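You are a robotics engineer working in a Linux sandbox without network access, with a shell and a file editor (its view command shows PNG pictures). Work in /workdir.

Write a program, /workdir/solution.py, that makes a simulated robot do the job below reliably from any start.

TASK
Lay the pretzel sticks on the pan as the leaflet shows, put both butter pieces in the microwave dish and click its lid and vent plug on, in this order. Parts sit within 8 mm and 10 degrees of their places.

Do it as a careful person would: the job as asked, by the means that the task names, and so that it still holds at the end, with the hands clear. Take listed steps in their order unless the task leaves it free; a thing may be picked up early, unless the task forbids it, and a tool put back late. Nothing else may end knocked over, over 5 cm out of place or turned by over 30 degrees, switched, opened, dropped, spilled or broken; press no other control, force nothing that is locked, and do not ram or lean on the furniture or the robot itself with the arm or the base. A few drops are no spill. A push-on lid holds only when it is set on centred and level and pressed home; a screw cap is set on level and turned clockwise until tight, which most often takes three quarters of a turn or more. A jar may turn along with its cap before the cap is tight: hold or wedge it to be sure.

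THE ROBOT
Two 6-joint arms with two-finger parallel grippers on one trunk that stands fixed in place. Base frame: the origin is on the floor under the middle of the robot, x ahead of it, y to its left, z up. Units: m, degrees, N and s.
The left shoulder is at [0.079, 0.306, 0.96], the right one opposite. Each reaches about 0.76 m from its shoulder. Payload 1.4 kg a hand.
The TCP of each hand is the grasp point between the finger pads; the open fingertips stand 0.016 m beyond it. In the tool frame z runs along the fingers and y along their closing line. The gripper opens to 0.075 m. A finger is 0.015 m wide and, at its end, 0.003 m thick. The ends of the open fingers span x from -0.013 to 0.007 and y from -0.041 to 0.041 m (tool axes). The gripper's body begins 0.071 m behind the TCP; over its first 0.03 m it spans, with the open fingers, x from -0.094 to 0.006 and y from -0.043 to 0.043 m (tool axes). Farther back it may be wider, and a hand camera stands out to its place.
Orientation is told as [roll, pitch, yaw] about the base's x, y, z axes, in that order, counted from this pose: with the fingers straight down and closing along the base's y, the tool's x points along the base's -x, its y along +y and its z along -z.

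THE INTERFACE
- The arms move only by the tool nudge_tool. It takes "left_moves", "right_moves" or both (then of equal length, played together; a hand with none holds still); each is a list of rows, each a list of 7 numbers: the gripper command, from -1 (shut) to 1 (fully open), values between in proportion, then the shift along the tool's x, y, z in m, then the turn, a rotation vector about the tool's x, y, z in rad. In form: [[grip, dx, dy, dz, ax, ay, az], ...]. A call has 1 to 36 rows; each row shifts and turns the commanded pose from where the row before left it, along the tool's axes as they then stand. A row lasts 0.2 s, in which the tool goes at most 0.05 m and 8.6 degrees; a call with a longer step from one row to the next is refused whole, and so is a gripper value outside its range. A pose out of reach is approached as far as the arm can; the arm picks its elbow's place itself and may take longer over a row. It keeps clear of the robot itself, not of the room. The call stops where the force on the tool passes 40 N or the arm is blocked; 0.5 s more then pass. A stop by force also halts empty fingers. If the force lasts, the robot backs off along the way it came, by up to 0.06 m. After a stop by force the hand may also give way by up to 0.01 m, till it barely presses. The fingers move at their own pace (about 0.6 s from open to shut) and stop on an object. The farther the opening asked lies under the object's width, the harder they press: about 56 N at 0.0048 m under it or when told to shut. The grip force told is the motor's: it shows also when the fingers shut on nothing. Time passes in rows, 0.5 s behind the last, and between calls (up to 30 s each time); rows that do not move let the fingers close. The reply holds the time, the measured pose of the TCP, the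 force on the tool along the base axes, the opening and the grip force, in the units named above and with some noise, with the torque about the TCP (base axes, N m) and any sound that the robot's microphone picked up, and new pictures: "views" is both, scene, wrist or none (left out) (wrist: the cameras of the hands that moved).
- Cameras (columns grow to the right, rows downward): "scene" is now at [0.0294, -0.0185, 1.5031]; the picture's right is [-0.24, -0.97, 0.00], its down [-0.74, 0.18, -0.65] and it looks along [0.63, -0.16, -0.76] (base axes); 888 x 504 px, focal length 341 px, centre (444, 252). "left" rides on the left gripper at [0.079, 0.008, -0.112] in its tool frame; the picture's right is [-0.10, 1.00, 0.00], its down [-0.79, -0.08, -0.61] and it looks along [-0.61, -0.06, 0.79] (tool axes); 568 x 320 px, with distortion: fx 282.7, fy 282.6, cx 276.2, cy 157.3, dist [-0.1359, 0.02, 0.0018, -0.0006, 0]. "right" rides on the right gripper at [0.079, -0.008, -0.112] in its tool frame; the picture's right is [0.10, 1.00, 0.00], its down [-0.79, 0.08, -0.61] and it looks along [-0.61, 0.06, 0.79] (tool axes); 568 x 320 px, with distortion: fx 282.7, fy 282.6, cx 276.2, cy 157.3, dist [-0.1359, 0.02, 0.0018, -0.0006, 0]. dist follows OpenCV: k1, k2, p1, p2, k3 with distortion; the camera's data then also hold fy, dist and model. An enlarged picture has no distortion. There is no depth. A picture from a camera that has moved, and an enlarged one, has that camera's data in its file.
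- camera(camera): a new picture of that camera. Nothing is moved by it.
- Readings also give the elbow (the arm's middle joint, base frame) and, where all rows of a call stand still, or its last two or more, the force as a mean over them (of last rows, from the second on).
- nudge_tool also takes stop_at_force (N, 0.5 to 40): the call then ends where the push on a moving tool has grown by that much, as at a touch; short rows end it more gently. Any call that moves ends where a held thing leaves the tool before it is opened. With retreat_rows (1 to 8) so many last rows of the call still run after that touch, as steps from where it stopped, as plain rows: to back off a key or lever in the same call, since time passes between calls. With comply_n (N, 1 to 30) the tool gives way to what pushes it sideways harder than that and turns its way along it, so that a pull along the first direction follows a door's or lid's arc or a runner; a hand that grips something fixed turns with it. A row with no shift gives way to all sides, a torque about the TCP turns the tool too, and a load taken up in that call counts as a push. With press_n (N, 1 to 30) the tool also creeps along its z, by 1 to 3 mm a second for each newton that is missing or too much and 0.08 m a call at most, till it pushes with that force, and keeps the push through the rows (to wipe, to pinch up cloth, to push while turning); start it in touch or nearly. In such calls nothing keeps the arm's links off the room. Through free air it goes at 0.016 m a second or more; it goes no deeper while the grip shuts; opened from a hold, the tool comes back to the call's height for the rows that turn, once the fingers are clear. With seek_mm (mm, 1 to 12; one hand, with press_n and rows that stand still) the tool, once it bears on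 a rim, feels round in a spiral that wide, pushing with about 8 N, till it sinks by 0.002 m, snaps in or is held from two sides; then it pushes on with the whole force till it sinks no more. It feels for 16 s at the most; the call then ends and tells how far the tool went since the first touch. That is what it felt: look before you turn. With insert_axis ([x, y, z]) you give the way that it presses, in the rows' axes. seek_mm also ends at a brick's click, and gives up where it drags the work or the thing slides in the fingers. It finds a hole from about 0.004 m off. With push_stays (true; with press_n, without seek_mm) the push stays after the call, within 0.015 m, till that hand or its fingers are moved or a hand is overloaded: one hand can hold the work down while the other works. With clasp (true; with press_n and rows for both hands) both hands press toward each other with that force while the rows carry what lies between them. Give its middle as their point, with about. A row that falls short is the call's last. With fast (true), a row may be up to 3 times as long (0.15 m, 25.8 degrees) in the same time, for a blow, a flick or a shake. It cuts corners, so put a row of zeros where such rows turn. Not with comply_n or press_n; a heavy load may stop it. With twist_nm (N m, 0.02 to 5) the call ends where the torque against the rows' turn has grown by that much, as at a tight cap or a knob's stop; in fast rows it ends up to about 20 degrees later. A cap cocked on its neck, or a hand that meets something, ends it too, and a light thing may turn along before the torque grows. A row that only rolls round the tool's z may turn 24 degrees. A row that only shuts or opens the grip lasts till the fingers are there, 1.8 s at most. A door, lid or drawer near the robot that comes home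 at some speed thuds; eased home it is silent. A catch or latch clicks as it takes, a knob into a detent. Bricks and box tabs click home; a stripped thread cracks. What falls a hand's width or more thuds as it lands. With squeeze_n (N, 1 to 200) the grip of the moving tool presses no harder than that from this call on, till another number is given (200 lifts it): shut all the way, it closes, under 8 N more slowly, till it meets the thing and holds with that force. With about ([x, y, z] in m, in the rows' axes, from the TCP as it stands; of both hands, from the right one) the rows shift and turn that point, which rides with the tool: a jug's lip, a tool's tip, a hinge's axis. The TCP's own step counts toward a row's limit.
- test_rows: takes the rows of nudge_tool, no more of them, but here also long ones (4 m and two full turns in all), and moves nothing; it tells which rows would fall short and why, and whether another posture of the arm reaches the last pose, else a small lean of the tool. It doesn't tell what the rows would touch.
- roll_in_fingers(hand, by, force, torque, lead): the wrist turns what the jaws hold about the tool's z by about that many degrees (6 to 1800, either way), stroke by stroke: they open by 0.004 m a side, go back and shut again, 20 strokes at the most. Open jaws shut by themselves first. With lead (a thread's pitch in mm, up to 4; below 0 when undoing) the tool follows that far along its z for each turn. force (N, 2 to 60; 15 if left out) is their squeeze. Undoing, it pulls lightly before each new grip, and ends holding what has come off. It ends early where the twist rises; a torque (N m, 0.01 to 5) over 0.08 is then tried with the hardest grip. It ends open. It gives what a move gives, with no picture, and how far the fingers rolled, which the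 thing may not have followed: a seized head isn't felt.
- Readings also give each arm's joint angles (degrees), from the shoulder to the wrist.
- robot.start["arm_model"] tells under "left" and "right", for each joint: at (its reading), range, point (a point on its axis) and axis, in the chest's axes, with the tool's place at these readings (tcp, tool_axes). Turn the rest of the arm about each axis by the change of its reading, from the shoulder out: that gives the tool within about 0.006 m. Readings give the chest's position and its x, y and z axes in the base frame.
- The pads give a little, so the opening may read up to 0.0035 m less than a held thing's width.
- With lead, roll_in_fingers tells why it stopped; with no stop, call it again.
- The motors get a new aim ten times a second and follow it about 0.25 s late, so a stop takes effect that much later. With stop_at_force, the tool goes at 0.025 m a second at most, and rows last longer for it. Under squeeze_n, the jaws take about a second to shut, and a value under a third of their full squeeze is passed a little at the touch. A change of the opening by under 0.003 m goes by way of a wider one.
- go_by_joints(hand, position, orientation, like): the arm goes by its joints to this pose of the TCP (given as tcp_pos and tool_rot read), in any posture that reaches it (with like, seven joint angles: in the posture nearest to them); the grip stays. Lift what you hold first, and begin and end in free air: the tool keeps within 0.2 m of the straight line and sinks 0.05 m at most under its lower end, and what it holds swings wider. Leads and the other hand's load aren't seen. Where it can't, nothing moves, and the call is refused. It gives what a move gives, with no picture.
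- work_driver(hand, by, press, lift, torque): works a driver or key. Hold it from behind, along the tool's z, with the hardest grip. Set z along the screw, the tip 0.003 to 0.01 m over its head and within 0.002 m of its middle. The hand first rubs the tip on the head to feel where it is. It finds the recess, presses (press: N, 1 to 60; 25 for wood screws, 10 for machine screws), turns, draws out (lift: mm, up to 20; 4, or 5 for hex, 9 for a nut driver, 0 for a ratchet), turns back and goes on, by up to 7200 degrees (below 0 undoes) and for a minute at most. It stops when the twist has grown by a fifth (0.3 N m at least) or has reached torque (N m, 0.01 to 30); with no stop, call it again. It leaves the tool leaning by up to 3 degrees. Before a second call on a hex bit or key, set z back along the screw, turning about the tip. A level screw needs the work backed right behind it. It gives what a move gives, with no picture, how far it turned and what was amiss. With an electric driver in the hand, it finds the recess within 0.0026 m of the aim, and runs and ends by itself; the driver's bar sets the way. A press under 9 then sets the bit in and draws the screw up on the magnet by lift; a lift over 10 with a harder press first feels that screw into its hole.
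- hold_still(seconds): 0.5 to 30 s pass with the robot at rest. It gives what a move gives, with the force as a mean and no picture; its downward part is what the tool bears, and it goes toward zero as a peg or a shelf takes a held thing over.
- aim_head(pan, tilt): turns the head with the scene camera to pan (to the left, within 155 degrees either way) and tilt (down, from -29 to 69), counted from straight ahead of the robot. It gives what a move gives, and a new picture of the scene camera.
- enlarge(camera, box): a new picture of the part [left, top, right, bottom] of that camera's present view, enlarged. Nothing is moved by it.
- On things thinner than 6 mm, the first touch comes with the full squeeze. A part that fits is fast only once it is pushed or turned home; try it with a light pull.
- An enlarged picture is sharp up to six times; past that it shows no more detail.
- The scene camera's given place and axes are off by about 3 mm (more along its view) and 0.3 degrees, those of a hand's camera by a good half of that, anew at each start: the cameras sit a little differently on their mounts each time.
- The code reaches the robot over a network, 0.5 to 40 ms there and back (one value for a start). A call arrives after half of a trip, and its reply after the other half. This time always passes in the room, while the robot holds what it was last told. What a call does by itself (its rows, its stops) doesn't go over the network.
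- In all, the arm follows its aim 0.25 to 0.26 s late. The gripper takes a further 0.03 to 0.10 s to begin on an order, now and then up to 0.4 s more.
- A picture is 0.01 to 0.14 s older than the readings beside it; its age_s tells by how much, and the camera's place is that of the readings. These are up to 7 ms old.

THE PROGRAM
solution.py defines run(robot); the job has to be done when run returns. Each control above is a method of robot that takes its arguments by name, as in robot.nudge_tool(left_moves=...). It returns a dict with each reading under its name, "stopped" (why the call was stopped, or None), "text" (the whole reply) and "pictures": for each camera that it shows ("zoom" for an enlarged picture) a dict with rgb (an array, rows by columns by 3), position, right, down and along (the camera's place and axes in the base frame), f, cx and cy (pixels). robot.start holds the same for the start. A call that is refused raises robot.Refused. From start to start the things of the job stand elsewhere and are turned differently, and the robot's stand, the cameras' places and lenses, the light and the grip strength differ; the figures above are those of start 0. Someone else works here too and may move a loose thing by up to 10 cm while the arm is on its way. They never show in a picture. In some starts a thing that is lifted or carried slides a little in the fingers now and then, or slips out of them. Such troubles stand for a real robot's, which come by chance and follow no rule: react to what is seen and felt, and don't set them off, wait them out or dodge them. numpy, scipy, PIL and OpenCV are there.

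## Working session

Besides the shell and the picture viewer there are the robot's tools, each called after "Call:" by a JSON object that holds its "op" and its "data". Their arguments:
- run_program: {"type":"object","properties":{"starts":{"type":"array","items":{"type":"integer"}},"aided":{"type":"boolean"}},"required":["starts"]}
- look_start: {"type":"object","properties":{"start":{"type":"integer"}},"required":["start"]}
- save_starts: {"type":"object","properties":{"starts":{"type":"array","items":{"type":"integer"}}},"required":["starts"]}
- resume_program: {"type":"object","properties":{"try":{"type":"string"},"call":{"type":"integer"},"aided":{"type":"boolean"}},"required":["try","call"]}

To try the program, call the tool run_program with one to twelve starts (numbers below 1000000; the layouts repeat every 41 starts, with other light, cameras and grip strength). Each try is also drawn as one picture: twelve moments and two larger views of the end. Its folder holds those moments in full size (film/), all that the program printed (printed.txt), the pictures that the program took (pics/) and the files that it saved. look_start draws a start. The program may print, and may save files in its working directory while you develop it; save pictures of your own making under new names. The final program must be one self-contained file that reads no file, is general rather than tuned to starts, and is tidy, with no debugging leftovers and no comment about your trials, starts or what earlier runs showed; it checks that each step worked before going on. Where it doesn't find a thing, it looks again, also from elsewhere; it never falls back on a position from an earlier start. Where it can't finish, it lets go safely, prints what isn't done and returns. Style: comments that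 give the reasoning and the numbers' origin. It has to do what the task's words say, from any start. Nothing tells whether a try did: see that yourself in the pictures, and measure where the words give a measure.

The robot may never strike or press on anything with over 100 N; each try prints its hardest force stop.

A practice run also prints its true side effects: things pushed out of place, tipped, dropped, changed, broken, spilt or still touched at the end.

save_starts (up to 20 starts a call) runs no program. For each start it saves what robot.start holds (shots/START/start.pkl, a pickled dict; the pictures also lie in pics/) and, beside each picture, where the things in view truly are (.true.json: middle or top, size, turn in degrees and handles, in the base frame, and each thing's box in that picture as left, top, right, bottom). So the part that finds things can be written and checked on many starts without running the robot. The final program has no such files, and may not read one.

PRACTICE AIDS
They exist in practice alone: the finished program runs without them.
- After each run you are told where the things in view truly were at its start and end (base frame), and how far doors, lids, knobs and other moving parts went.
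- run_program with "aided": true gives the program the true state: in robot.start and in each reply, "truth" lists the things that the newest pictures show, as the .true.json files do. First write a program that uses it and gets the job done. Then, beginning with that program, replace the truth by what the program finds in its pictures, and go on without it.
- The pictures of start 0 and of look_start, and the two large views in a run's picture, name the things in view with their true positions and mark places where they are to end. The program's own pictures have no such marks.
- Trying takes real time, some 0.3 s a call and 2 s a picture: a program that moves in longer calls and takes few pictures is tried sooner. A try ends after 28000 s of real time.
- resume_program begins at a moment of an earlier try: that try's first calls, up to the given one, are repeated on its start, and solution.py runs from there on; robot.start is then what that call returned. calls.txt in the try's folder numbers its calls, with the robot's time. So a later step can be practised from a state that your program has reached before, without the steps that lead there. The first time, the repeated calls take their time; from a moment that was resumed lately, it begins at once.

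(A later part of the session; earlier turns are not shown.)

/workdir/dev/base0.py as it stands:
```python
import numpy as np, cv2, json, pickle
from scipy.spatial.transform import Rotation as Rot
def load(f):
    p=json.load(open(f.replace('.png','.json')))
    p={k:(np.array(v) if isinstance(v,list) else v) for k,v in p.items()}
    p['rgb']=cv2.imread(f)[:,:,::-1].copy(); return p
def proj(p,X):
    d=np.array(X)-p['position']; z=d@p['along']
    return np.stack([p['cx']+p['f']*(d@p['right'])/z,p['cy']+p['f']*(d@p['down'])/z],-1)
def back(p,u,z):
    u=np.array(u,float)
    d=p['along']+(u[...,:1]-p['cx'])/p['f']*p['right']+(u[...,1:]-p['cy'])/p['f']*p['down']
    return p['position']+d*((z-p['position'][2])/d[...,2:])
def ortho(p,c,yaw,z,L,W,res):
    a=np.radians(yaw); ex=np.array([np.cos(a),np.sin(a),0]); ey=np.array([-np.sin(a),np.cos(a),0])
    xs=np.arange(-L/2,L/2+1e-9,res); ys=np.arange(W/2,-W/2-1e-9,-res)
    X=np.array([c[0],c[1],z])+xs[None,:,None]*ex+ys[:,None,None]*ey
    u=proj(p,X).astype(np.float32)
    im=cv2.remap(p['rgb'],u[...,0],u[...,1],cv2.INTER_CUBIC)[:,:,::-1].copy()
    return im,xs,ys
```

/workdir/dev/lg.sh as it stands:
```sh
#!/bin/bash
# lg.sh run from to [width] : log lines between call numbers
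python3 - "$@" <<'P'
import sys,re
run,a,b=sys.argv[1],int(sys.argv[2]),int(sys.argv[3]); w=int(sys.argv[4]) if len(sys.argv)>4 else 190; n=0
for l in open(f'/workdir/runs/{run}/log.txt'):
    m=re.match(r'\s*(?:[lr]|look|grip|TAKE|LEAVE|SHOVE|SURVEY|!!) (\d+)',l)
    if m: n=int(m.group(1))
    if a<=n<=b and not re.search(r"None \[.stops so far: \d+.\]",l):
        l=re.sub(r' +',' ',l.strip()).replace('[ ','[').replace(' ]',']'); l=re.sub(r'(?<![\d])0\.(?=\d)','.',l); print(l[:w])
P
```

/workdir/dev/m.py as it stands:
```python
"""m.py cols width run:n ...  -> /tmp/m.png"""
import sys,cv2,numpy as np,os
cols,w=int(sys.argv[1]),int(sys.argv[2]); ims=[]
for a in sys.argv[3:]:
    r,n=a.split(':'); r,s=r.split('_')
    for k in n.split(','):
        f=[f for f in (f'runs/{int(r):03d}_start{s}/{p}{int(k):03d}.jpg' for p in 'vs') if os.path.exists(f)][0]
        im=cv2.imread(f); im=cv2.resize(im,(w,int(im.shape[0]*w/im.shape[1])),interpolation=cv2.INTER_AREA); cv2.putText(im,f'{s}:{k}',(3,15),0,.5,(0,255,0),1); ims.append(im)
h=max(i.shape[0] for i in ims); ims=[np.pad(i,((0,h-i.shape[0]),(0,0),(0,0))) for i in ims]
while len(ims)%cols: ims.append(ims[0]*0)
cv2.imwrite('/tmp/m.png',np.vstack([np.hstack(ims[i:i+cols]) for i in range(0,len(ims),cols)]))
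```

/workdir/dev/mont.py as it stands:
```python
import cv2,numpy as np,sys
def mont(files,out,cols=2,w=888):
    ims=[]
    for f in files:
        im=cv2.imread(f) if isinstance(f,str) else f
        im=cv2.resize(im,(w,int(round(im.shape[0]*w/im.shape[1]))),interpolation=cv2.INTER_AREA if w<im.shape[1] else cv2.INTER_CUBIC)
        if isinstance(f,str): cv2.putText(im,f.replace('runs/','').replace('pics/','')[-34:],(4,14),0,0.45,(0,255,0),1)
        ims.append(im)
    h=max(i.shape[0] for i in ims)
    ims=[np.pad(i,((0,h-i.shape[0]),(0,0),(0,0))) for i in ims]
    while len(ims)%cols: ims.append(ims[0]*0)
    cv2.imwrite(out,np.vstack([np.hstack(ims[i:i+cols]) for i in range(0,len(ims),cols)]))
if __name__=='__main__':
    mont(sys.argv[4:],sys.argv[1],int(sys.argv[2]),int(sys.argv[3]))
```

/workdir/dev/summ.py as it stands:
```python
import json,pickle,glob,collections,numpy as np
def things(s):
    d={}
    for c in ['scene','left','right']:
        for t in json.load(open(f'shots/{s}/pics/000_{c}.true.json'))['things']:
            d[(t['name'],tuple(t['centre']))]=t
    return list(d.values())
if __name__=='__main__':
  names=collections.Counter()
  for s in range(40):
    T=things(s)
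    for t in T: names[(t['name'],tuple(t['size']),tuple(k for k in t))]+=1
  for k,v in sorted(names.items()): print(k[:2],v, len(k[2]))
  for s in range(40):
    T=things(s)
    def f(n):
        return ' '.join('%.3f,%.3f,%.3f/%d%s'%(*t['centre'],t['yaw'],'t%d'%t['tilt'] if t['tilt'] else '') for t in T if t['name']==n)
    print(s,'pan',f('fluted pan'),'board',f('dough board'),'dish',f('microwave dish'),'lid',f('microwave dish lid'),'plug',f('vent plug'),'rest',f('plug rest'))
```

View /tmp/m.png

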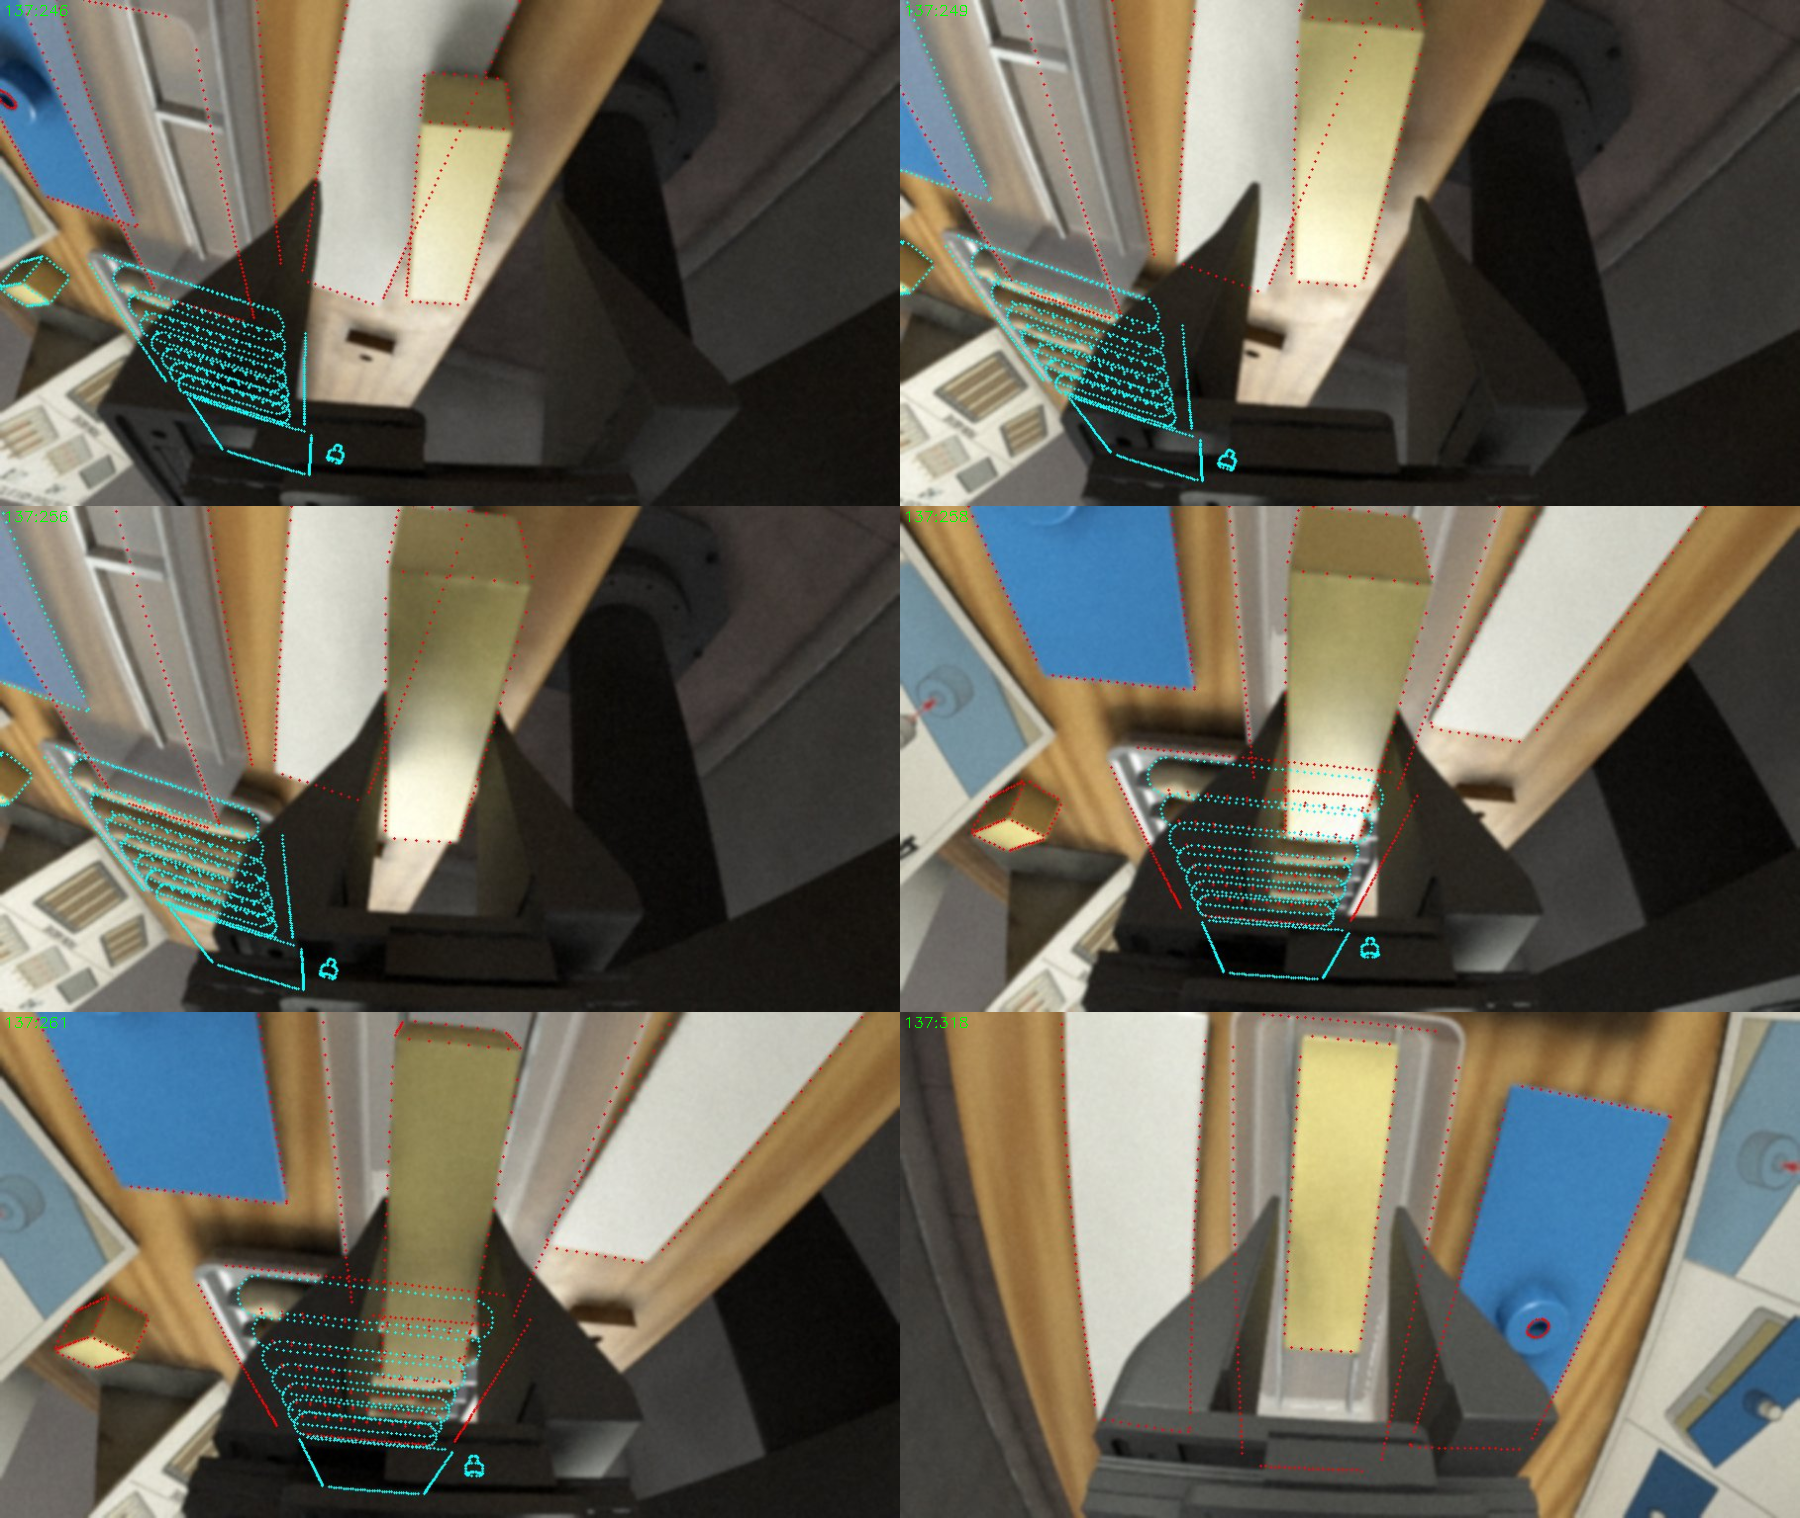

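```bash
cd /workdir && cat dev/rel.py dev/mv.py dev/lib.py; python3 dev/mv.py "microwave dish" runs/034_start137; python3 - <<'E'
import pickle, numpy as np
REC,V=pickle.load(open('runs/034_start137/rec.pkl','rb'))
for v in V:
    if v['arm']=='right':
        d={n:p for n,p,h in v['things']}
        print(v['n'], *[ (k, np.round(d[k][:3,3]*1e3,1).tolist()) for k in ('Dish','Lid') if k in d])
E
```

```text
"""rel.py Kind run... : error of the estimated pose of the held part relative to its anchor, at each look (dish axes)"""
exec(open('/workdir/dev/lib.py').read())
kind=sys.argv[1]; name=[k for k,v in KINDS.items() if v.__name__==kind][0]
an,ak={'Plug':('microwave dish lid','ClosedDish'),'SaltedStick':('fluted pan','Pan'),'RyeStick':('fluted pan','Pan')}.get(kind,('microwave dish','Dish'))
for run in sys.argv[2:]:
    R,V=pickle.load(open(f'{run}/rec.pkl','rb')); R={r[0]:r for r in R}; out=[]; T={}
    for v in V:
        now={t['name']:t for t in R[v['n']][3].get('truth',[])}; T.update(now)
        p=[t[1] for t in v['things'] if t[0]==kind and t[2]]; a=[t[1] for t in v['things'] if t[0]==ak]
        if p and a and name in now and an in T and norm((p[0]-a[0])[:2,3])<(.1 if 'Butter' in kind else .02):
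            e=(p[0]-a[0])[:3,3]-(np.array(T[name]['centre'])-T[an]['centre']); y=((yaw_of(p[0])-yaw_of(a[0]))/DEG-(T[name]['yaw']-T[an]['yaw'])+45)%90-45
            out.append('%d:[%.1f %.1f %.1f y%.1f t%.0f/%.0f]%s'%(v['n'],*(e@a[0][:3,:3])*1e3,y*(kind!='Plug'),tilt_of(p[0])/DEG,T[name]['tilt'],'' if an in now else '?'))
    print(run[5:],*out[:9])
"""mv.py name run... : when the thing moved"""
import pickle,sys,numpy as np
for run in sys.argv[2:]:
    R,V=pickle.load(open(f'{run}/rec.pkl','rb')); last=None; out=[]; m=0
    for n,name,k,rep in R:
        for t in rep.get('truth',[]):
            if t['name']==sys.argv[1]:
                c=np.r_[np.array(t['centre'])*1e3,t['yaw']]
                if last is None: last=c
                if np.abs(c-last).max()>2.5: out.append('%d-%d:(%.0f %.0f %.0f y%.0f)'%(m,n,*(c-last))); last=c
                m=n
    print(run[5:],*out)
"""offline helpers: exec the sources, fake robot"""
import sys,glob,pickle,json,time,os
sys.path.insert(0,'/workdir/dev')
for f in sorted(glob.glob('/workdir/src/*.py')): exec(compile(open(f).read(),f,'exec'),globals())
from mont import mont
from summ import things as true_things
np.set_printoptions(precision=3,suppress=True,linewidth=200)
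class FakeRobot:
    class Refused(Exception): pass
    def __init__(s,log): s.start=log[0]; s.log=log; s.k=0
    def aim_head(s,**k): return s.log[1]
    def enlarge(s,**k): s.k+=1; return s.log[2+(s.k-1)%2]
KINDS={'fluted pan':Pan,'salted pretzel stick':SaltedStick,'rye pretzel stick':RyeStick,'microwave dish':Dish,'whole butter stick':WholeButter,'half butter stick':HalfButter,'microwave dish lid':Lid,'vent plug':Plug,'butter board':ButterBoard,'dough board':DoughBoard}
def draw(view,things,scale=1):
    im=np.clip(view.rgb,0,255).astype(np.uint8)[:,:,::-1].copy()
    im=cv2.resize(im,None,fx=scale,fy=scale,interpolation=cv2.INTER_CUBIC)
    for t in things:
        e=t.edges(apply(inv(t.place),view.eye))
        for u,v in (view.project(apply(t.place,e[:,:3]))+.5)*scale-.5:
            if abs(u)<5000 and abs(v)<5000: cv2.circle(im,(int(round(u)),int(round(v))),1 if scale>1 else 0,(0,0,255),-1)
    return im
from base0 import load
class Cam:
    def __init__(s,d): s.d=d; s.cast=d['cast']; s.gap=d['gap']; s.pose=d['tool']
    def eye(s,g): return s.d['eye']
    blinds=Arm.blinds
def past(run,n):
    """a recorded hand view with the things as then estimated"""
    R,V=pickle.load(open(f'runs/{run}/rec.pkl','rb')); d=[v for v in V if v['n']==n][-1]
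    shots=[r[0] for r in R if r[1] in ('camera','enlarge','aim_head')]
    f=[f for f in sorted(glob.glob(f'runs/{run}/pics/*.png'),key=lambda f:int(os.path.basename(f).split('_')[0])) if '/000_' not in f][shots.index(n)]
    T=[]
    for k,p,h in d['things']: t=globals()[k](p); t.was_held=h; T.append(t)
    return View(load(f),Cam(d)),T
def mmdeg(t): return np.round(t/spread(1,1),1)
034_start137
25 ('Dish', [440.0, -290.6, 724.8]) ('Lid', [542.5, -309.9, 735.0])
27 ('Dish', [440.4, -290.8, 724.8]) ('Lid', [542.9, -310.0, 735.0])
29 ('Dish', [440.6, -290.6, 724.9]) ('Lid', [542.9, -310.1, 734.9])
31 ('Dish', [440.9, -291.0, 724.8]) ('Lid', [543.4, -310.3, 735.0])
33 ('Dish', [440.9, -290.9, 724.8]) ('Lid', [543.4, -310.2, 734.9])
147 ('Dish', [441.1, -291.8, 724.8]) ('Lid', [543.9, -311.1, 735.0])
150 ('Dish', [441.2, -291.8, 724.8]) ('Lid', [543.9, -311.1, 735.0])
156 ('Dish', [441.2, -291.8, 724.8]) ('Lid', [544.0, -311.1, 735.0])
158 ('Dish', [441.1, -291.7, 724.7]) ('Lid', [543.8, -310.9, 735.1])
160 ('Dish', [441.1, -291.8, 724.7]) ('Lid', [543.8, -311.0, 735.1])
165 ('Dish', [441.2, -291.3, 724.8]) ('Lid', [543.9, -310.5, 735.2])
246 ('Dish', [440.3, -290.2, 724.7]) ('Lid', [543.8, -310.8, 735.1])
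249 ('Dish', [440.1, -279.0, 724.7]) ('Lid', [543.8, -310.8, 735.1])
256 ('Dish', [440.2, -278.7, 724.7]) ('Lid', [543.8, -310.8, 735.1])
258 ('Dish', [439.5, -279.0, 724.8]) ('Lid', [543.8, -310.8, 735.0])
261 ('Dish', [439.4, -279.1, 724.9]) ('Lid', [543.9, -310.8, 735.0])
270 ('Dish', [439.4, -279.1, 724.9]) ('Lid', [544.0, -310.8, 735.0])
276 ('Dish', [439.4, -279.1, 724.9]) ('Lid', [544.0, -310.8, 735.0])
284 ('Dish', [439.1, -279.2, 725.1]) ('Lid', [544.0, -310.9, 734.9])
293 ('Dish', [439.0, -279.4, 725.2]) ('Lid', [544.0, -310.9, 734.9])
307 ('Dish', [438.5, -289.2, 725.2]) ('Lid', [544.0, -310.8, 735.0])
310 ('Dish', [438.7, -292.8, 725.2]) ('Lid', [543.9, -310.8, 735.0])
318 ('Dish', [439.0, -292.9, 725.2]) ('Lid', [544.0, -310.5, 735.1])
325 ('Dish', [439.0, -292.9, 725.2]) ('Lid', [544.0, -310.6, 735.1])
328 ('Dish', [439.0, -293.0, 725.2]) ('Lid', [544.0, -310.6, 735.1])
333 ('Dish', [439.0, -293.0, 725.2]) ('Lid', [544.0, -310.6, 735.1])
336 ('Dish', [439.0, -292.7, 725.2]) ('Lid', [544.1, -310.6, 735.0])
339 ('Dish', [439.0, -292.7, 725.2]) ('Lid', [544.1, -310.6, 735.0])
347 ('Dish', [438.9, -292.4, 725.2]) ('Lid', [544.0, -310.6, 735.0])
354 ('Dish', [438.9, -291.9, 725.3]) ('Lid', [544.0, -310.6, 735.0])
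357 ('Dish', [438.9, -291.4, 725.5]) ('Lid', [543.9, -310.5, 735.1])
359 ('Dish', [438.9, -291.4, 725.5]) ('Lid', [543.9, -310.5, 735.1])
367 ('Dish', [438.9, -291.7, 725.5]) ('Lid', [544.0, -310.5, 735.2])
374 ('Dish', [438.9, -291.6, 725.5]) ('Lid', [544.0, -310.5, 735.2])
377 ('Dish', [438.7, -294.7, 725.6]) ('Lid', [544.0, -310.5, 735.2])
379 ('Dish', [438.7, -294.7, 725.6]) ('Lid', [544.0, -310.5, 735.2])
387 ('Dish', [438.8, -289.0, 725.7]) ('Lid', [544.0, -310.4, 735.2])
389 ('Dish', [438.8, -289.0, 725.7]) ('Lid', [544.0, -310.4, 735.2])
397 ('Dish', [438.8, -289.0, 725.6]) ('Lid', [543.9, -310.4, 735.2])
400 ('Dish', [438.8, -289.0, 725.7]) ('Lid', [543.9, -310.4, 735.2])
405 ('Dish', [438.8, -289.0, 725.7]) ('Lid', [543.9, -310.3, 735.2])
407 ('Dish', [438.8, -289.3, 725.7]) ('Lid', [543.9, -310.3, 735.2])
410 ('Dish', [439.3, -293.2, 725.7]) ('Lid', [543.9, -310.3, 735.2])
417 ('Dish', [439.3, -293.4, 725.7]) ('Lid', [543.9, -310.3, 735.2])
424 ('Dish', [439.1, -289.4, 725.7]) ('Lid', [543.9, -310.3, 735.3])
427 ('Dish', [439.2, -289.7, 725.8]) ('Lid', [543.9, -310.3, 735.3])
429 ('Dish', [439.2, -289.7, 725.8]) ('Lid', [543.9, -310.3, 735.3])
437 ('Dish', [439.0, -289.5, 725.8]) ('Lid', [543.9, -310.2, 735.3])
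439 ('Dish', [439.0, -289.5, 725.8]) ('Lid', [543.9, -310.2, 735.3])
442 ('Dish', [438.9, -289.1, 725.9]) ('Lid', [544.0, -310.2, 735.2])
444 ('Dish', [438.9, -289.1, 725.9]) ('Lid', [544.0, -310.2, 735.2])
```

```bash
cd /workdir && cat src/50_survey.py
```

```text
# ---------------------------------------------------------------------------------------------
# Finding the things with the head camera
# ---------------------------------------------------------------------------------------------

WOOD = (0.25, 0.41)                 # the table's colour
TABLE_DEPTH, TABLE_WIDTH = 0.47, 1.04   # of the part that this job uses, from the front left corner
FAINT, CLEAR = 0.03, 0.09           # scores of finds: things in full view get 0.07 to 0.8, clutter up to 0.07
SURE = 0.25                         # the half butter stick gets up to 0.2 as a whole one


def blur(image, sigma):
    return cv2.GaussianBlur(np.asarray(image, np.float32), (0, 0), sigma)


def level_grid(xs, ys):
    return np.stack(np.meshgrid(xs, ys, [TABLE], indexing="ij"), -1)[:, :, 0]


def find_corner(view):
    """(x, y) of the table's front left corner: where the wood ends towards the robot and to the left."""
    xs, ys = np.arange(0.1, 0.9, 0.002), np.arange(-0.3, 0.9, 0.002)
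    rgb = np.nan_to_num(view.sample(view.rgb, view.project(level_grid(xs, ys))))
    wood = likeness(rgb, WOOD, 0.15) > 0.5
    rows = np.flatnonzero(wood[:, ys < 0.3].mean(1) > 0.5)
    if not len(rows):
        raise Setback("the table is not to be seen")
    # The top's front face shows too, for about 1 cm; it is darker than the top.
    strip = slice(rows[0], rows[0] + 14)
    front = rows[0] + 2 + np.diff(np.median(tones(rgb[strip])[:, ys < 0.3, 0], axis=1))[1:].argmax()
    columns = np.flatnonzero(wood[front:front + 30].mean(0) > 0.3)
    return np.array([xs[front], ys[columns[-1]]])


def specks(view):
    """Density of small dark spots: where brightness curves upward in every direction."""
    (xx, xy), (_, yy) = map(np.gradient, np.gradient(np.log(view.rgb.sum(2) + 24)))
    return blur((xx + yy) / 2 - np.hypot((xx - yy) / 2, xy) > 0.02, 3)


class Chart:
    """The table as from above: a view of its left half and one of its right, resampled on its plane."""
    step = 0.002

    def __init__(self, views, corner):
        self.views, self.corner = views, corner
        self.points = level_grid(corner[0] + np.arange(-0.04, TABLE_DEPTH, self.step),
                                 corner[1] + np.arange(-TABLE_WIDTH, 0.04, self.step))
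        left, right = (view.sample(np.dstack([view.rgb, specks(view)]), view.project(self.points))
                       for view in self.views)
        layers = np.nan_to_num(np.where(np.isfinite(left), left, right))
        tone, self.rgb, self.specks = tones(layers[..., :3]), blur(layers[..., :3], 0.7), np.minimum(layers[..., 3] / 0.05, 1)
        # The wood is the measure of the camera's colour cast and of the uneven light.
        camera = views[0].camera
        if isinstance(camera, Head):
            camera.cast = np.median(tone[likeness(self.rgb, WOOD, 0.08) > 0.5][:, 1:], axis=0) - WOOD
        wood = self.like(WOOD, 0.04) + 1e-4
        self.light = tone[..., 0] - blur(tone[..., 0] * wood, 0.07 / self.step) / blur(wood, 0.07 / self.step)
        # Edges by their direction, as twice its angle, so that clutter averages out.
        slopes = np.gradient(tone * (1, 2, 2), axis=(0, 1))
        doubled = ((slopes[0] + 1j * slopes[1]) ** 2).sum(2)
        self.edges = np.complex64(doubled / (np.abs(doubled) + 0.05 ** 2))
        self.open = np.ones(wood.shape, np.float32)     # where no part has been found yet
        self.leaflets = self.find_leaflets()
        self.bare = self.open.copy()                    # where nothing at all has

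    def like(self, colour, tint):
        return likeness(self.rgb, self.views[0].camera.cast + colour, tint)

    def find_leaflets(self):
        """Boxes for the cards that stand at the back, leaning away by 15 degrees or more."""
        paper = (self.like((0.01, 0.03), 0.07) > 0.5) & (self.points[..., 0] > self.corner[0] + 0.3)
        boxes = []
        for outline in cv2.findContours(np.uint8(paper), cv2.RETR_EXTERNAL, cv2.CHAIN_APPROX_NONE)[0]:
            hull = cv2.convexHull(outline)
            if cv2.contourArea(hull) * self.step ** 2 < 0.01 or hull[..., 1].max() < len(paper) - 9:
                continue
            cv2.fillConvexPoly(self.open, hull, 0)
            corners = [self.points[row, column] for column, row in cv2.approxPolyDP(hull, 3, True)[:, 0]]
            sides = [(a, b) for a, b in zip(corners, np.roll(corners, 1, 0)) if abs(a[1] - b[1]) > 0.12]
            if sides:
                a, b = sorted(min(sides, key=lambda side: side[0][0] + side[1][0]), key=lambda end: end[1])
                foot = flat(*(a + b) / 2, math.atan2(a[0] - b[0], b[1] - a[1]))
                card = Box.between((0, -norm(b - a) / 2, 0), (0.1, norm(b - a) / 2, 0.28))
                boxes.append(card.at(foot @ frame(rotation=turn((0, 15 * DEG, 0)))))
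        return boxes

    def view_of(self, point):
        return self.views[int(point[1] < self.corner[1] - TABLE_WIDTH / 2)]

    def cells(self, points):
        """Where points show on the chart, as (column, row)."""
        return (self.views[0].slide(points, TABLE) - self.points[0, 0])[:, 1::-1] / self.step

    def surface(self, kind):
        """How much each cell looks like the kind's surface, 0 to 1."""
        own = self.like(kind.colour, kind.tint)
        if kind in (Plug, ButterBoard, SaltedStick):
            own *= np.clip(self.light / 0.3, 0, 1)      # brighter than the wood, unlike the pan
        if kind is RyeStick:
            own *= 1.5 * self.specks                    # its colour is nearly the wood's
        if kind in (ButterBoard, Dish):
            own = np.maximum(own, 0.7 * self.like(Butter.colour, Butter.tint))
        if kind is Plug:                                # even on white, it stands out from its shadow
            disc = cv2.getStructuringElement(cv2.MORPH_ELLIPSE, (15, 15))
            own *= np.minimum(cv2.morphologyEx(blur(self.light, 0.7), cv2.MORPH_TOPHAT, disc) / 0.12, 1)
        return own if issubclass(kind, Part) else own * self.bare

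    def leads(self, kind, surface):
        """Likely places of the kind's top face, by its surface and outline: (score, point on the table, yaw)."""
        half_x, half_y, radius, height = kind.face
        above = self.views[0].eye[2] - TABLE
        step = self.step * (above - kind.foot - height) / above
        size = [fft.next_fast_len(n + int(half_x / step)) for n in surface.shape]
        reach = int(math.hypot(half_x, half_y) / step) + 4
        ticks = np.arange(-reach, reach + 1) * step
        plane = level_grid(ticks, ticks)
        spectra = fft.fft2(self.edges, size), fft.fft2(surface * self.open, size)
        # Parts lie any way round; the pan, dish and boards stand roughly along the table.
        turns = (0, math.pi) if issubclass(kind, Part) else (60 * DEG, 120 * DEG)
        yaws, scores = np.arange(*turns, 0.008 / half_x) if half_x > radius else [0.0], []
        for yaw in yaws:
            distance = Box(flat(0, 0, 0, yaw), (half_x - radius, half_y - radius, 9), radius).distance(plane)
            slopes = np.gradient(distance / step)
            ring, inside = np.exp(-0.5 * (distance / 0.002) ** 2), distance < -0.002
            kernels = ring * (slopes[0] - 1j * slopes[1]) ** 2 / ring.sum(), inside / inside.sum()
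            outline, filled = (fft.ifft2(spectrum * fft.fft2(np.complex64(kernel), size)).real
                               for spectrum, kernel in zip(spectra, kernels))
            scores.append(np.roll(outline * filled, (-reach, -reach), (0, 1))[:surface.shape[0], :surface.shape[1]])
        best, which = np.max(scores, 0), np.argmax(scores, 0)
        peaks = np.argwhere(best == cv2.dilate(best, np.ones((9, 9))))
        peaks = sorted(map(tuple, peaks), key=lambda peak: -best[peak])[:3 + 2 * kind.count]
        return [(best[peak], self.points[peak], yaws[which[peak]]) for peak in peaks if best[peak] > best.max() / 4]

    def lay(self, kind, point, height, yaw, supports):
        """The resting pose in which the point at that height over the thing's origin shows at `point`."""
        view = self.view_of(point)
        if not issubclass(kind, Part):
            return flat(*view.slide(point, TABLE + kind.foot + height)[:2], TABLE + kind.foot, yaw)
        # Most likely it lies on the table, a board or the floor of the pan or dish ...
        floors, z = [box for box in supports if min(box.half[:2]) > 0.015 and box.top < TABLE + 0.015], TABLE
        for _ in range(3):
            pose = resting(kind, *view.slide(point, z + height)[:2], yaw, floors)
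            z = pose[2, 3]
        core = apply(pose, sole(kind.face[0] - 0.005, kind.face[1] - 0.005, -kind.foot / 2))
        if np.all(ground_under(core, supports) < core[:, 2]):
            return pose
        # ... but if something is in its way there, it lies on that: go down the line of sight.
        z = TABLE + 0.1
        while True:
            pose = resting(kind, *view.slide(point, z + height)[:2], yaw, supports)
            if pose[2, 3] > z - 0.0005:
                return pose
            z = max(pose[2, 3], z - 0.008)

    def claim(self, thing):
        """Keep later finds from making use of what this thing explains."""
        view = self.view_of(thing.centre)
        cells = self.cells(apply(thing.place, thing.edges(apply(inv(thing.place), view.eye))[:, :3]))
        hull, line = cv2.convexHull(np.int32(np.round(cells))), np.zeros(self.open.shape, np.uint8)
        cv2.fillConvexPoly(self.open if isinstance(thing, Part) else self.bare, hull, 0)
        if isinstance(thing, ButterBoard):              # its white corners would pass for the plug
            self.edges[cv2.polylines(line, [hull], True, 1, 3) > 0] = 0

    def share(self, thing, surface):
        """How much of the thing's top looks like it and isn't claimed by another."""
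        half_x, half_y, _, height = thing.face
        top = Box(flat(*thing.centre + height * UP, yaw_of(thing.pose)), (half_x - 0.005, half_y - 0.006, 0)).grid(half_y / 3)
        return np.nan_to_num(View.sample(surface * self.open, self.cells(top)[None])).mean()

    def find(self, kind, count, supports, lost=()):
        """Up to so many things of a kind, best first: (score, thing)."""
        surface, guesses, found = self.surface(kind), [], []
        for score, point, yaw in self.leads(kind, surface):
            thing, view = kind(self.lay(kind, point, kind.face[3], yaw, supports)), self.view_of(point)
            for _ in range(2):
                fit = Fit(view, thing, thing.pose, np.diag(spread((3, 3, 0), (0, 0, 3)) ** 2))
                thing.pose = self.lay(kind, fit.pose[:3, 3], 0, yaw_of(fit.pose), supports)
            if kind is Dish:
                thing.pose = max((thing.pose, thing.pose @ flat(0, 0, 0, math.pi)), key=self.divider_shows)
            # If a hand has looked for it here in vain, it is either clutter or hard to make out.
            doubts = sum(isinstance(old, kind) and old.covers(thing, view) for old in lost)
            thing.least_quality *= 0.75 ** doubts
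            guesses.append((math.sqrt(score) * (fit.quality - thing.chance + Thing.chance) * 0.6 ** doubts, thing))
        while guesses and len(found) < count:
            scores = [score * self.share(thing, surface) for score, thing in guesses]
            if max(scores) < FAINT:
                break
            found.append((max(scores), guesses.pop(np.argmax(scores))[1]))
            self.claim(found[-1][1])
        return found

    def divider_shows(self, pose):
        """How much brighter than its surroundings the place of the dish's white divider is."""
        before, on, after = (View.sample(self.light, self.cells(apply(pose, sole(0, 0.01, 0.008) + (DIVIDER + x, 0, 0)))[None]).mean()
                             for x in (-0.008, 0, 0.008))
        return on - max(before, after)


def merge(known, finds, view):
    """The things of one kind, from those known before and the new finds.

    One that hasn't moved keeps its finer estimate.  One that isn't found is taken to be hidden
    where it was, unless a clear find elsewhere accounts for it.
    """
    left, kept, new = list(known), [], []
    for score, find in finds:
        same = [old for old in left if old.shows_as(find, view)][:1]
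        left = [old for old in left if old not in same]
        kept += same
        new += [] if same else [(score, find)]
    hidden = [(SURE if isinstance(old.carrier, Dish) else CLEAR, old) for old in left]
    return kept + [thing for _, thing in sorted(new + hidden, key=lambda entry: -entry[0])]


def supports_among(things, world):
    return [world.fixed[REST]] + [box for thing in things if not isinstance(thing, (Stick, Butter)) for box in thing.boxes()]


def admit(world, thing, view):
    """Start estimating a new find.  Its height and tilt are sure, unless it lies at the edge of something."""
    supports = [box for other in world.things if other is not thing for box in other.boxes()]
    around = apply(thing.pose, sole(thing.face[0], thing.face[1] - 0.005, 0))
    unsure = isinstance(thing, Part) and np.ptp(ground_under(around, supports)) > 0
    world.enter(thing, spread((8, 8, 2), (3, 3, 5)) if unsure else spread((8, 8, 0.3), (0.2, 0.2, 5)))
    world.observe(view, thing, 0.1)


def survey(world, head):
    """Find everything anew."""
    head.wide.refresh()
    world.corner = find_corner(head.wide)
    chart = Chart([head.zoom(apply(flat(*world.corner, TABLE), [(x, y, 0) for x in (-0.04, TABLE_DEPTH) for y in ys]))
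                   for ys in ((0.04, -0.66), (-0.34, -TABLE_WIDTH))], world.corner)
    world.fixed = furniture(world.corner) + chart.leaflets
    held, found = [thing for thing in world.things if thing.holder], []
    for kind in world.kinds:
        known = [thing for thing in world.all(kind) if thing not in held]
        count = kind.count - sum(isinstance(thing, kind) for thing in held)
        if count:
            found += merge(known, chart.find(kind, count, supports_among(found, world), world.lost), head.wide)[:count]
        for part, thing in itertools.product(world.things, found):
            if type(part.carrier) is type(thing):
                part.carrier = thing
    for thing in world.things:
        if thing not in found + held:
            world.forget(thing)
    world.things = found + held
    for thing in found:
        if thing not in world.slots:
            # By now butter may hide the divider, but a dish that was shifted hasn't been turned round.
            if isinstance(thing, Dish):
                thing.pose = thing.pose @ flat(0, 0, 0, math.pi * (thing.pose[:3, 0] @ world.dish_heading < 0))
                world.dish_heading = thing.pose[:3, 0]
            admit(world, thing, chart.view_of(thing.centre))


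def spot_missing(world, view, kind):
    """Look in a hand's view for one more thing of a kind.  Tells whether there is one."""
    chart = Chart([view, view], world.corner)
    for thing in world.things:
        chart.claim(thing)
    for score, thing in chart.find(kind, 1, supports_among(world.things, world)):
        if score > CLEAR:
            world.things.append(thing)
            admit(world, thing, view)
            return True
    return False
```

```bash
cd /workdir && python3 dev/m.py 2 900 34_137:354,367,377,387,410,424 && dev/lg.sh 034_start137 322 425 200 | grep -vE "^r |^grip|^berth"
```

```text
SURVEY 323 15 half butter stick (.664 -.054 .741 y36 t0) s.51
TAKE 323 half butter stick (.664 -.054 .741 y36 t0) right cost 9.6 grasp (-.021 .000 .013 p40 y0 r0) to dish (.066 .000 .020 y0 t0) t=2436
look 325 d [-1. -.6 -1.9 -.1 .3 -.1] | Pan 34/.90/1.6, HB 61/.46/1.5
look 328 d [-0. -.2 -.2 -0. 0. -.1] | Pan 34/.90/.1, HB 61/.45/.6
look 333 d [-1.4 0. -2.2 -.1 .3 0.] | Pan 34/.90/2.4, HB 27/.43/.4 | held [-4. .1 7.3 -.3 24.9 .6]
LEAVE 333 half butter stick dish (.066 .000 .020 y0 t0) pivot -10
look 336 d [-0. 1.4 -.2 .2 0. .1] | Lid 72/.90/3.2, Dish 40/.95/1.9, ~BB 31/.86/8.4, HB 27/.89/1.7 | held [-.2 -0. .2 -0. .1 .1]
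look 339 d [-.2 .3 -.7 -0. .1 0.] | Lid 61/.75/3.1, Dish 62/.88/.8, BB 35/.91/2.0 | held [-.2 -0. .2 -0. .1 .1]
look 347 d [-.1 .3 .3 -0. 0. 0.] | Lid 68/.82/2.0, Dish 71/.95/2.1, BB 47/.88/5.3, HB 31/.85/1.2
left at [.7 -.8 .3]
confirm True [.7 -.8 .3]
SURVEY 352 15 butter board (.347 -.308 .725 y85 t0) s.36
TAKE 352 whole butter stick (.439 -.256 .750 y-89 t5) right cost 3.2 grasp (-.005 .000 .015 p10 y0 r0) to None (.329 -.001 .741 y90 t0) t=2563
look 354 d [-.1 .1 .7 .1 .1 -0.] | Lid 97/.89/.8, Dish 127/.92/2.0, BB 57/.90/4.0, WB 61/.53/1.6
SETBACK the whole butter stick is not where it was expected
look 360 d [-.2 -.4 -.4 .1 .2 0.] | Lid 115/.89/.9, Dish 41/.95/2.2, BB 68/.91/4.5, Lid 115/.90/.5, Dish 42/.94/1.4, BB 70/.90/4.2
SURVEY 365 15 whole butter stick (.441 -.259 .745 y93 t0) s.30
TAKE 365 whole butter stick (.441 -.259 .745 y93 t0) right cost 6.7 grasp (-.005 .000 .014 p0 y0 r0) to dish (-.036 .000 .020 y0 t0) t=2621
SOUND whole butter stick (.441 -.259 .745 y93 t0) -> (.441 -.256 .748 y92 t1)
look 367 d [.2 .3 .2 .2 -0. -.2] | Lid 81/.93/1.0, Dish 94/.88/2.4, ~BB 57/.90/5.8, WB 102/.80/2.7
confirm True [2. -.1 4.6]
SURVEY 372 15
TAKE 372 whole butter stick (.440 -.256 .750 y91 t5) right cost 4.0 grasp (-.004 .000 .014 p5 y0 r0) to None (.329 -.001 .741 y90 t0) t=2671
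look 374 d [.2 -.5 .4 -.1 -0. -.1] | Lid 78/.93/1.1, Dish 81/.95/.3, BB 57/.85/5.1, WB 89/.65/1.5
SETBACK the whole butter stick is not where it was expected
look 380 d [.3 .6 .4 -0. 0. .1] | Lid 77/.92/.8, ~Dish 54/.94/3.1, BB 59/.90/5.2, Lid 77/.92/.8, Dish 55/.95/.7, BB 59/.90/4.1
SURVEY 385 15 butter board (.347 -.308 .725 y85 t0) s.36; whole butter stick (.442 -.329 .746 y89 t0) s.22
TAKE 385 whole butter stick (.442 -.329 .746 y89 t0) right cost 10.2 grasp (-.020 .000 .015 p15 y0 r0) to dish (-.036 .000 .020 y0 t0) t=2751
SETBACK the whole butter stick is not where it was expected
look 390 d [-.4 .8 -.5 .1 -0. -.2] | Lid 107/.93/1.5, ~Dish 97/.87/5.8, BB 60/.91/2.5, xWB 46/.22/4.7, Lid 98/.92/.6, Dish 96/.88/1.0, BB 60/.93/1.3, xWB 47/.22/4.6
SURVEY 395 15 whole butter stick (.441 -.259 .746 y92 t0) s.19
TAKE 395 whole butter stick (.441 -.259 .746 y92 t0) right cost 7.4 grasp (-.004 .000 .014 p-5 y0 r0) to dish (-.036 .000 .020 y0 t0) t=2817
look 397 d [.1 -.4 -.5 -0. 0. -.1] | Lid 104/.89/1.1, xDish 103/.70/9.4, BB 60/.94/.4, WB 111/.50/2.7
look 400 d [-0. -0. -.3 .1 .1 0.] | Lid 99/.89/.8, xDish 54/.74/9.1, BB 56/.92/3.5, ~WB 74/.66/5.0
look 405 d [-.1 -.4 -.1 -0. .1 -0.] | Lid 99/.90/.8, xDish 48/.62/4.1, BB 56/.92/3.2, ~WB 46/.79/1.2 | held [-445.5 255.9 -735.1 -120.5 118. -16.]
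LEAVE 405 whole butter stick dish (-.036 .000 .020 y0 t0) pivot -1
look 407 d [-.3 -.1 -.2 -0. .1 .1] | Lid 105/.89/.7, Dish 58/.97/.5, BB 67/.93/3.3, WB 25/.84/.5 | held [.1 0. -.1 0. -0. 0.]
look 410 d [.4 -.7 -.2 -0. -0. -.2] | Lid 87/.87/1.4, ~Dish 50/.86/4.1, BB 52/.91/3.2, WB 46/.82/.3 | held [.1 .1 -.3 .1 -.1 -0.]
look 417 d [.2 .2 -0. .1 -0. -0.] | Lid 97/.90/.5, Dish 52/.83/.6, BB 59/.68/3.0, WB 65/.80/5.6
left at [.2 .7 4.7]
confirm True [.2 .7 4.7]
SURVEY 422 15
TAKE 422 whole butter stick (.439 -.257 .750 y-88 t5) right cost 4.4 grasp (-.005 .000 .014 p30 y0 r0) to None (.329 .001 .741 y90 t0) t=2896
look 424 d [1.4 .5 -.2 .1 -.2 0.] | Lid 144/.82/1.8, ~Dish 138/.94/4.6, BB 70/.92/2.6, WB 57/.34/.7
```

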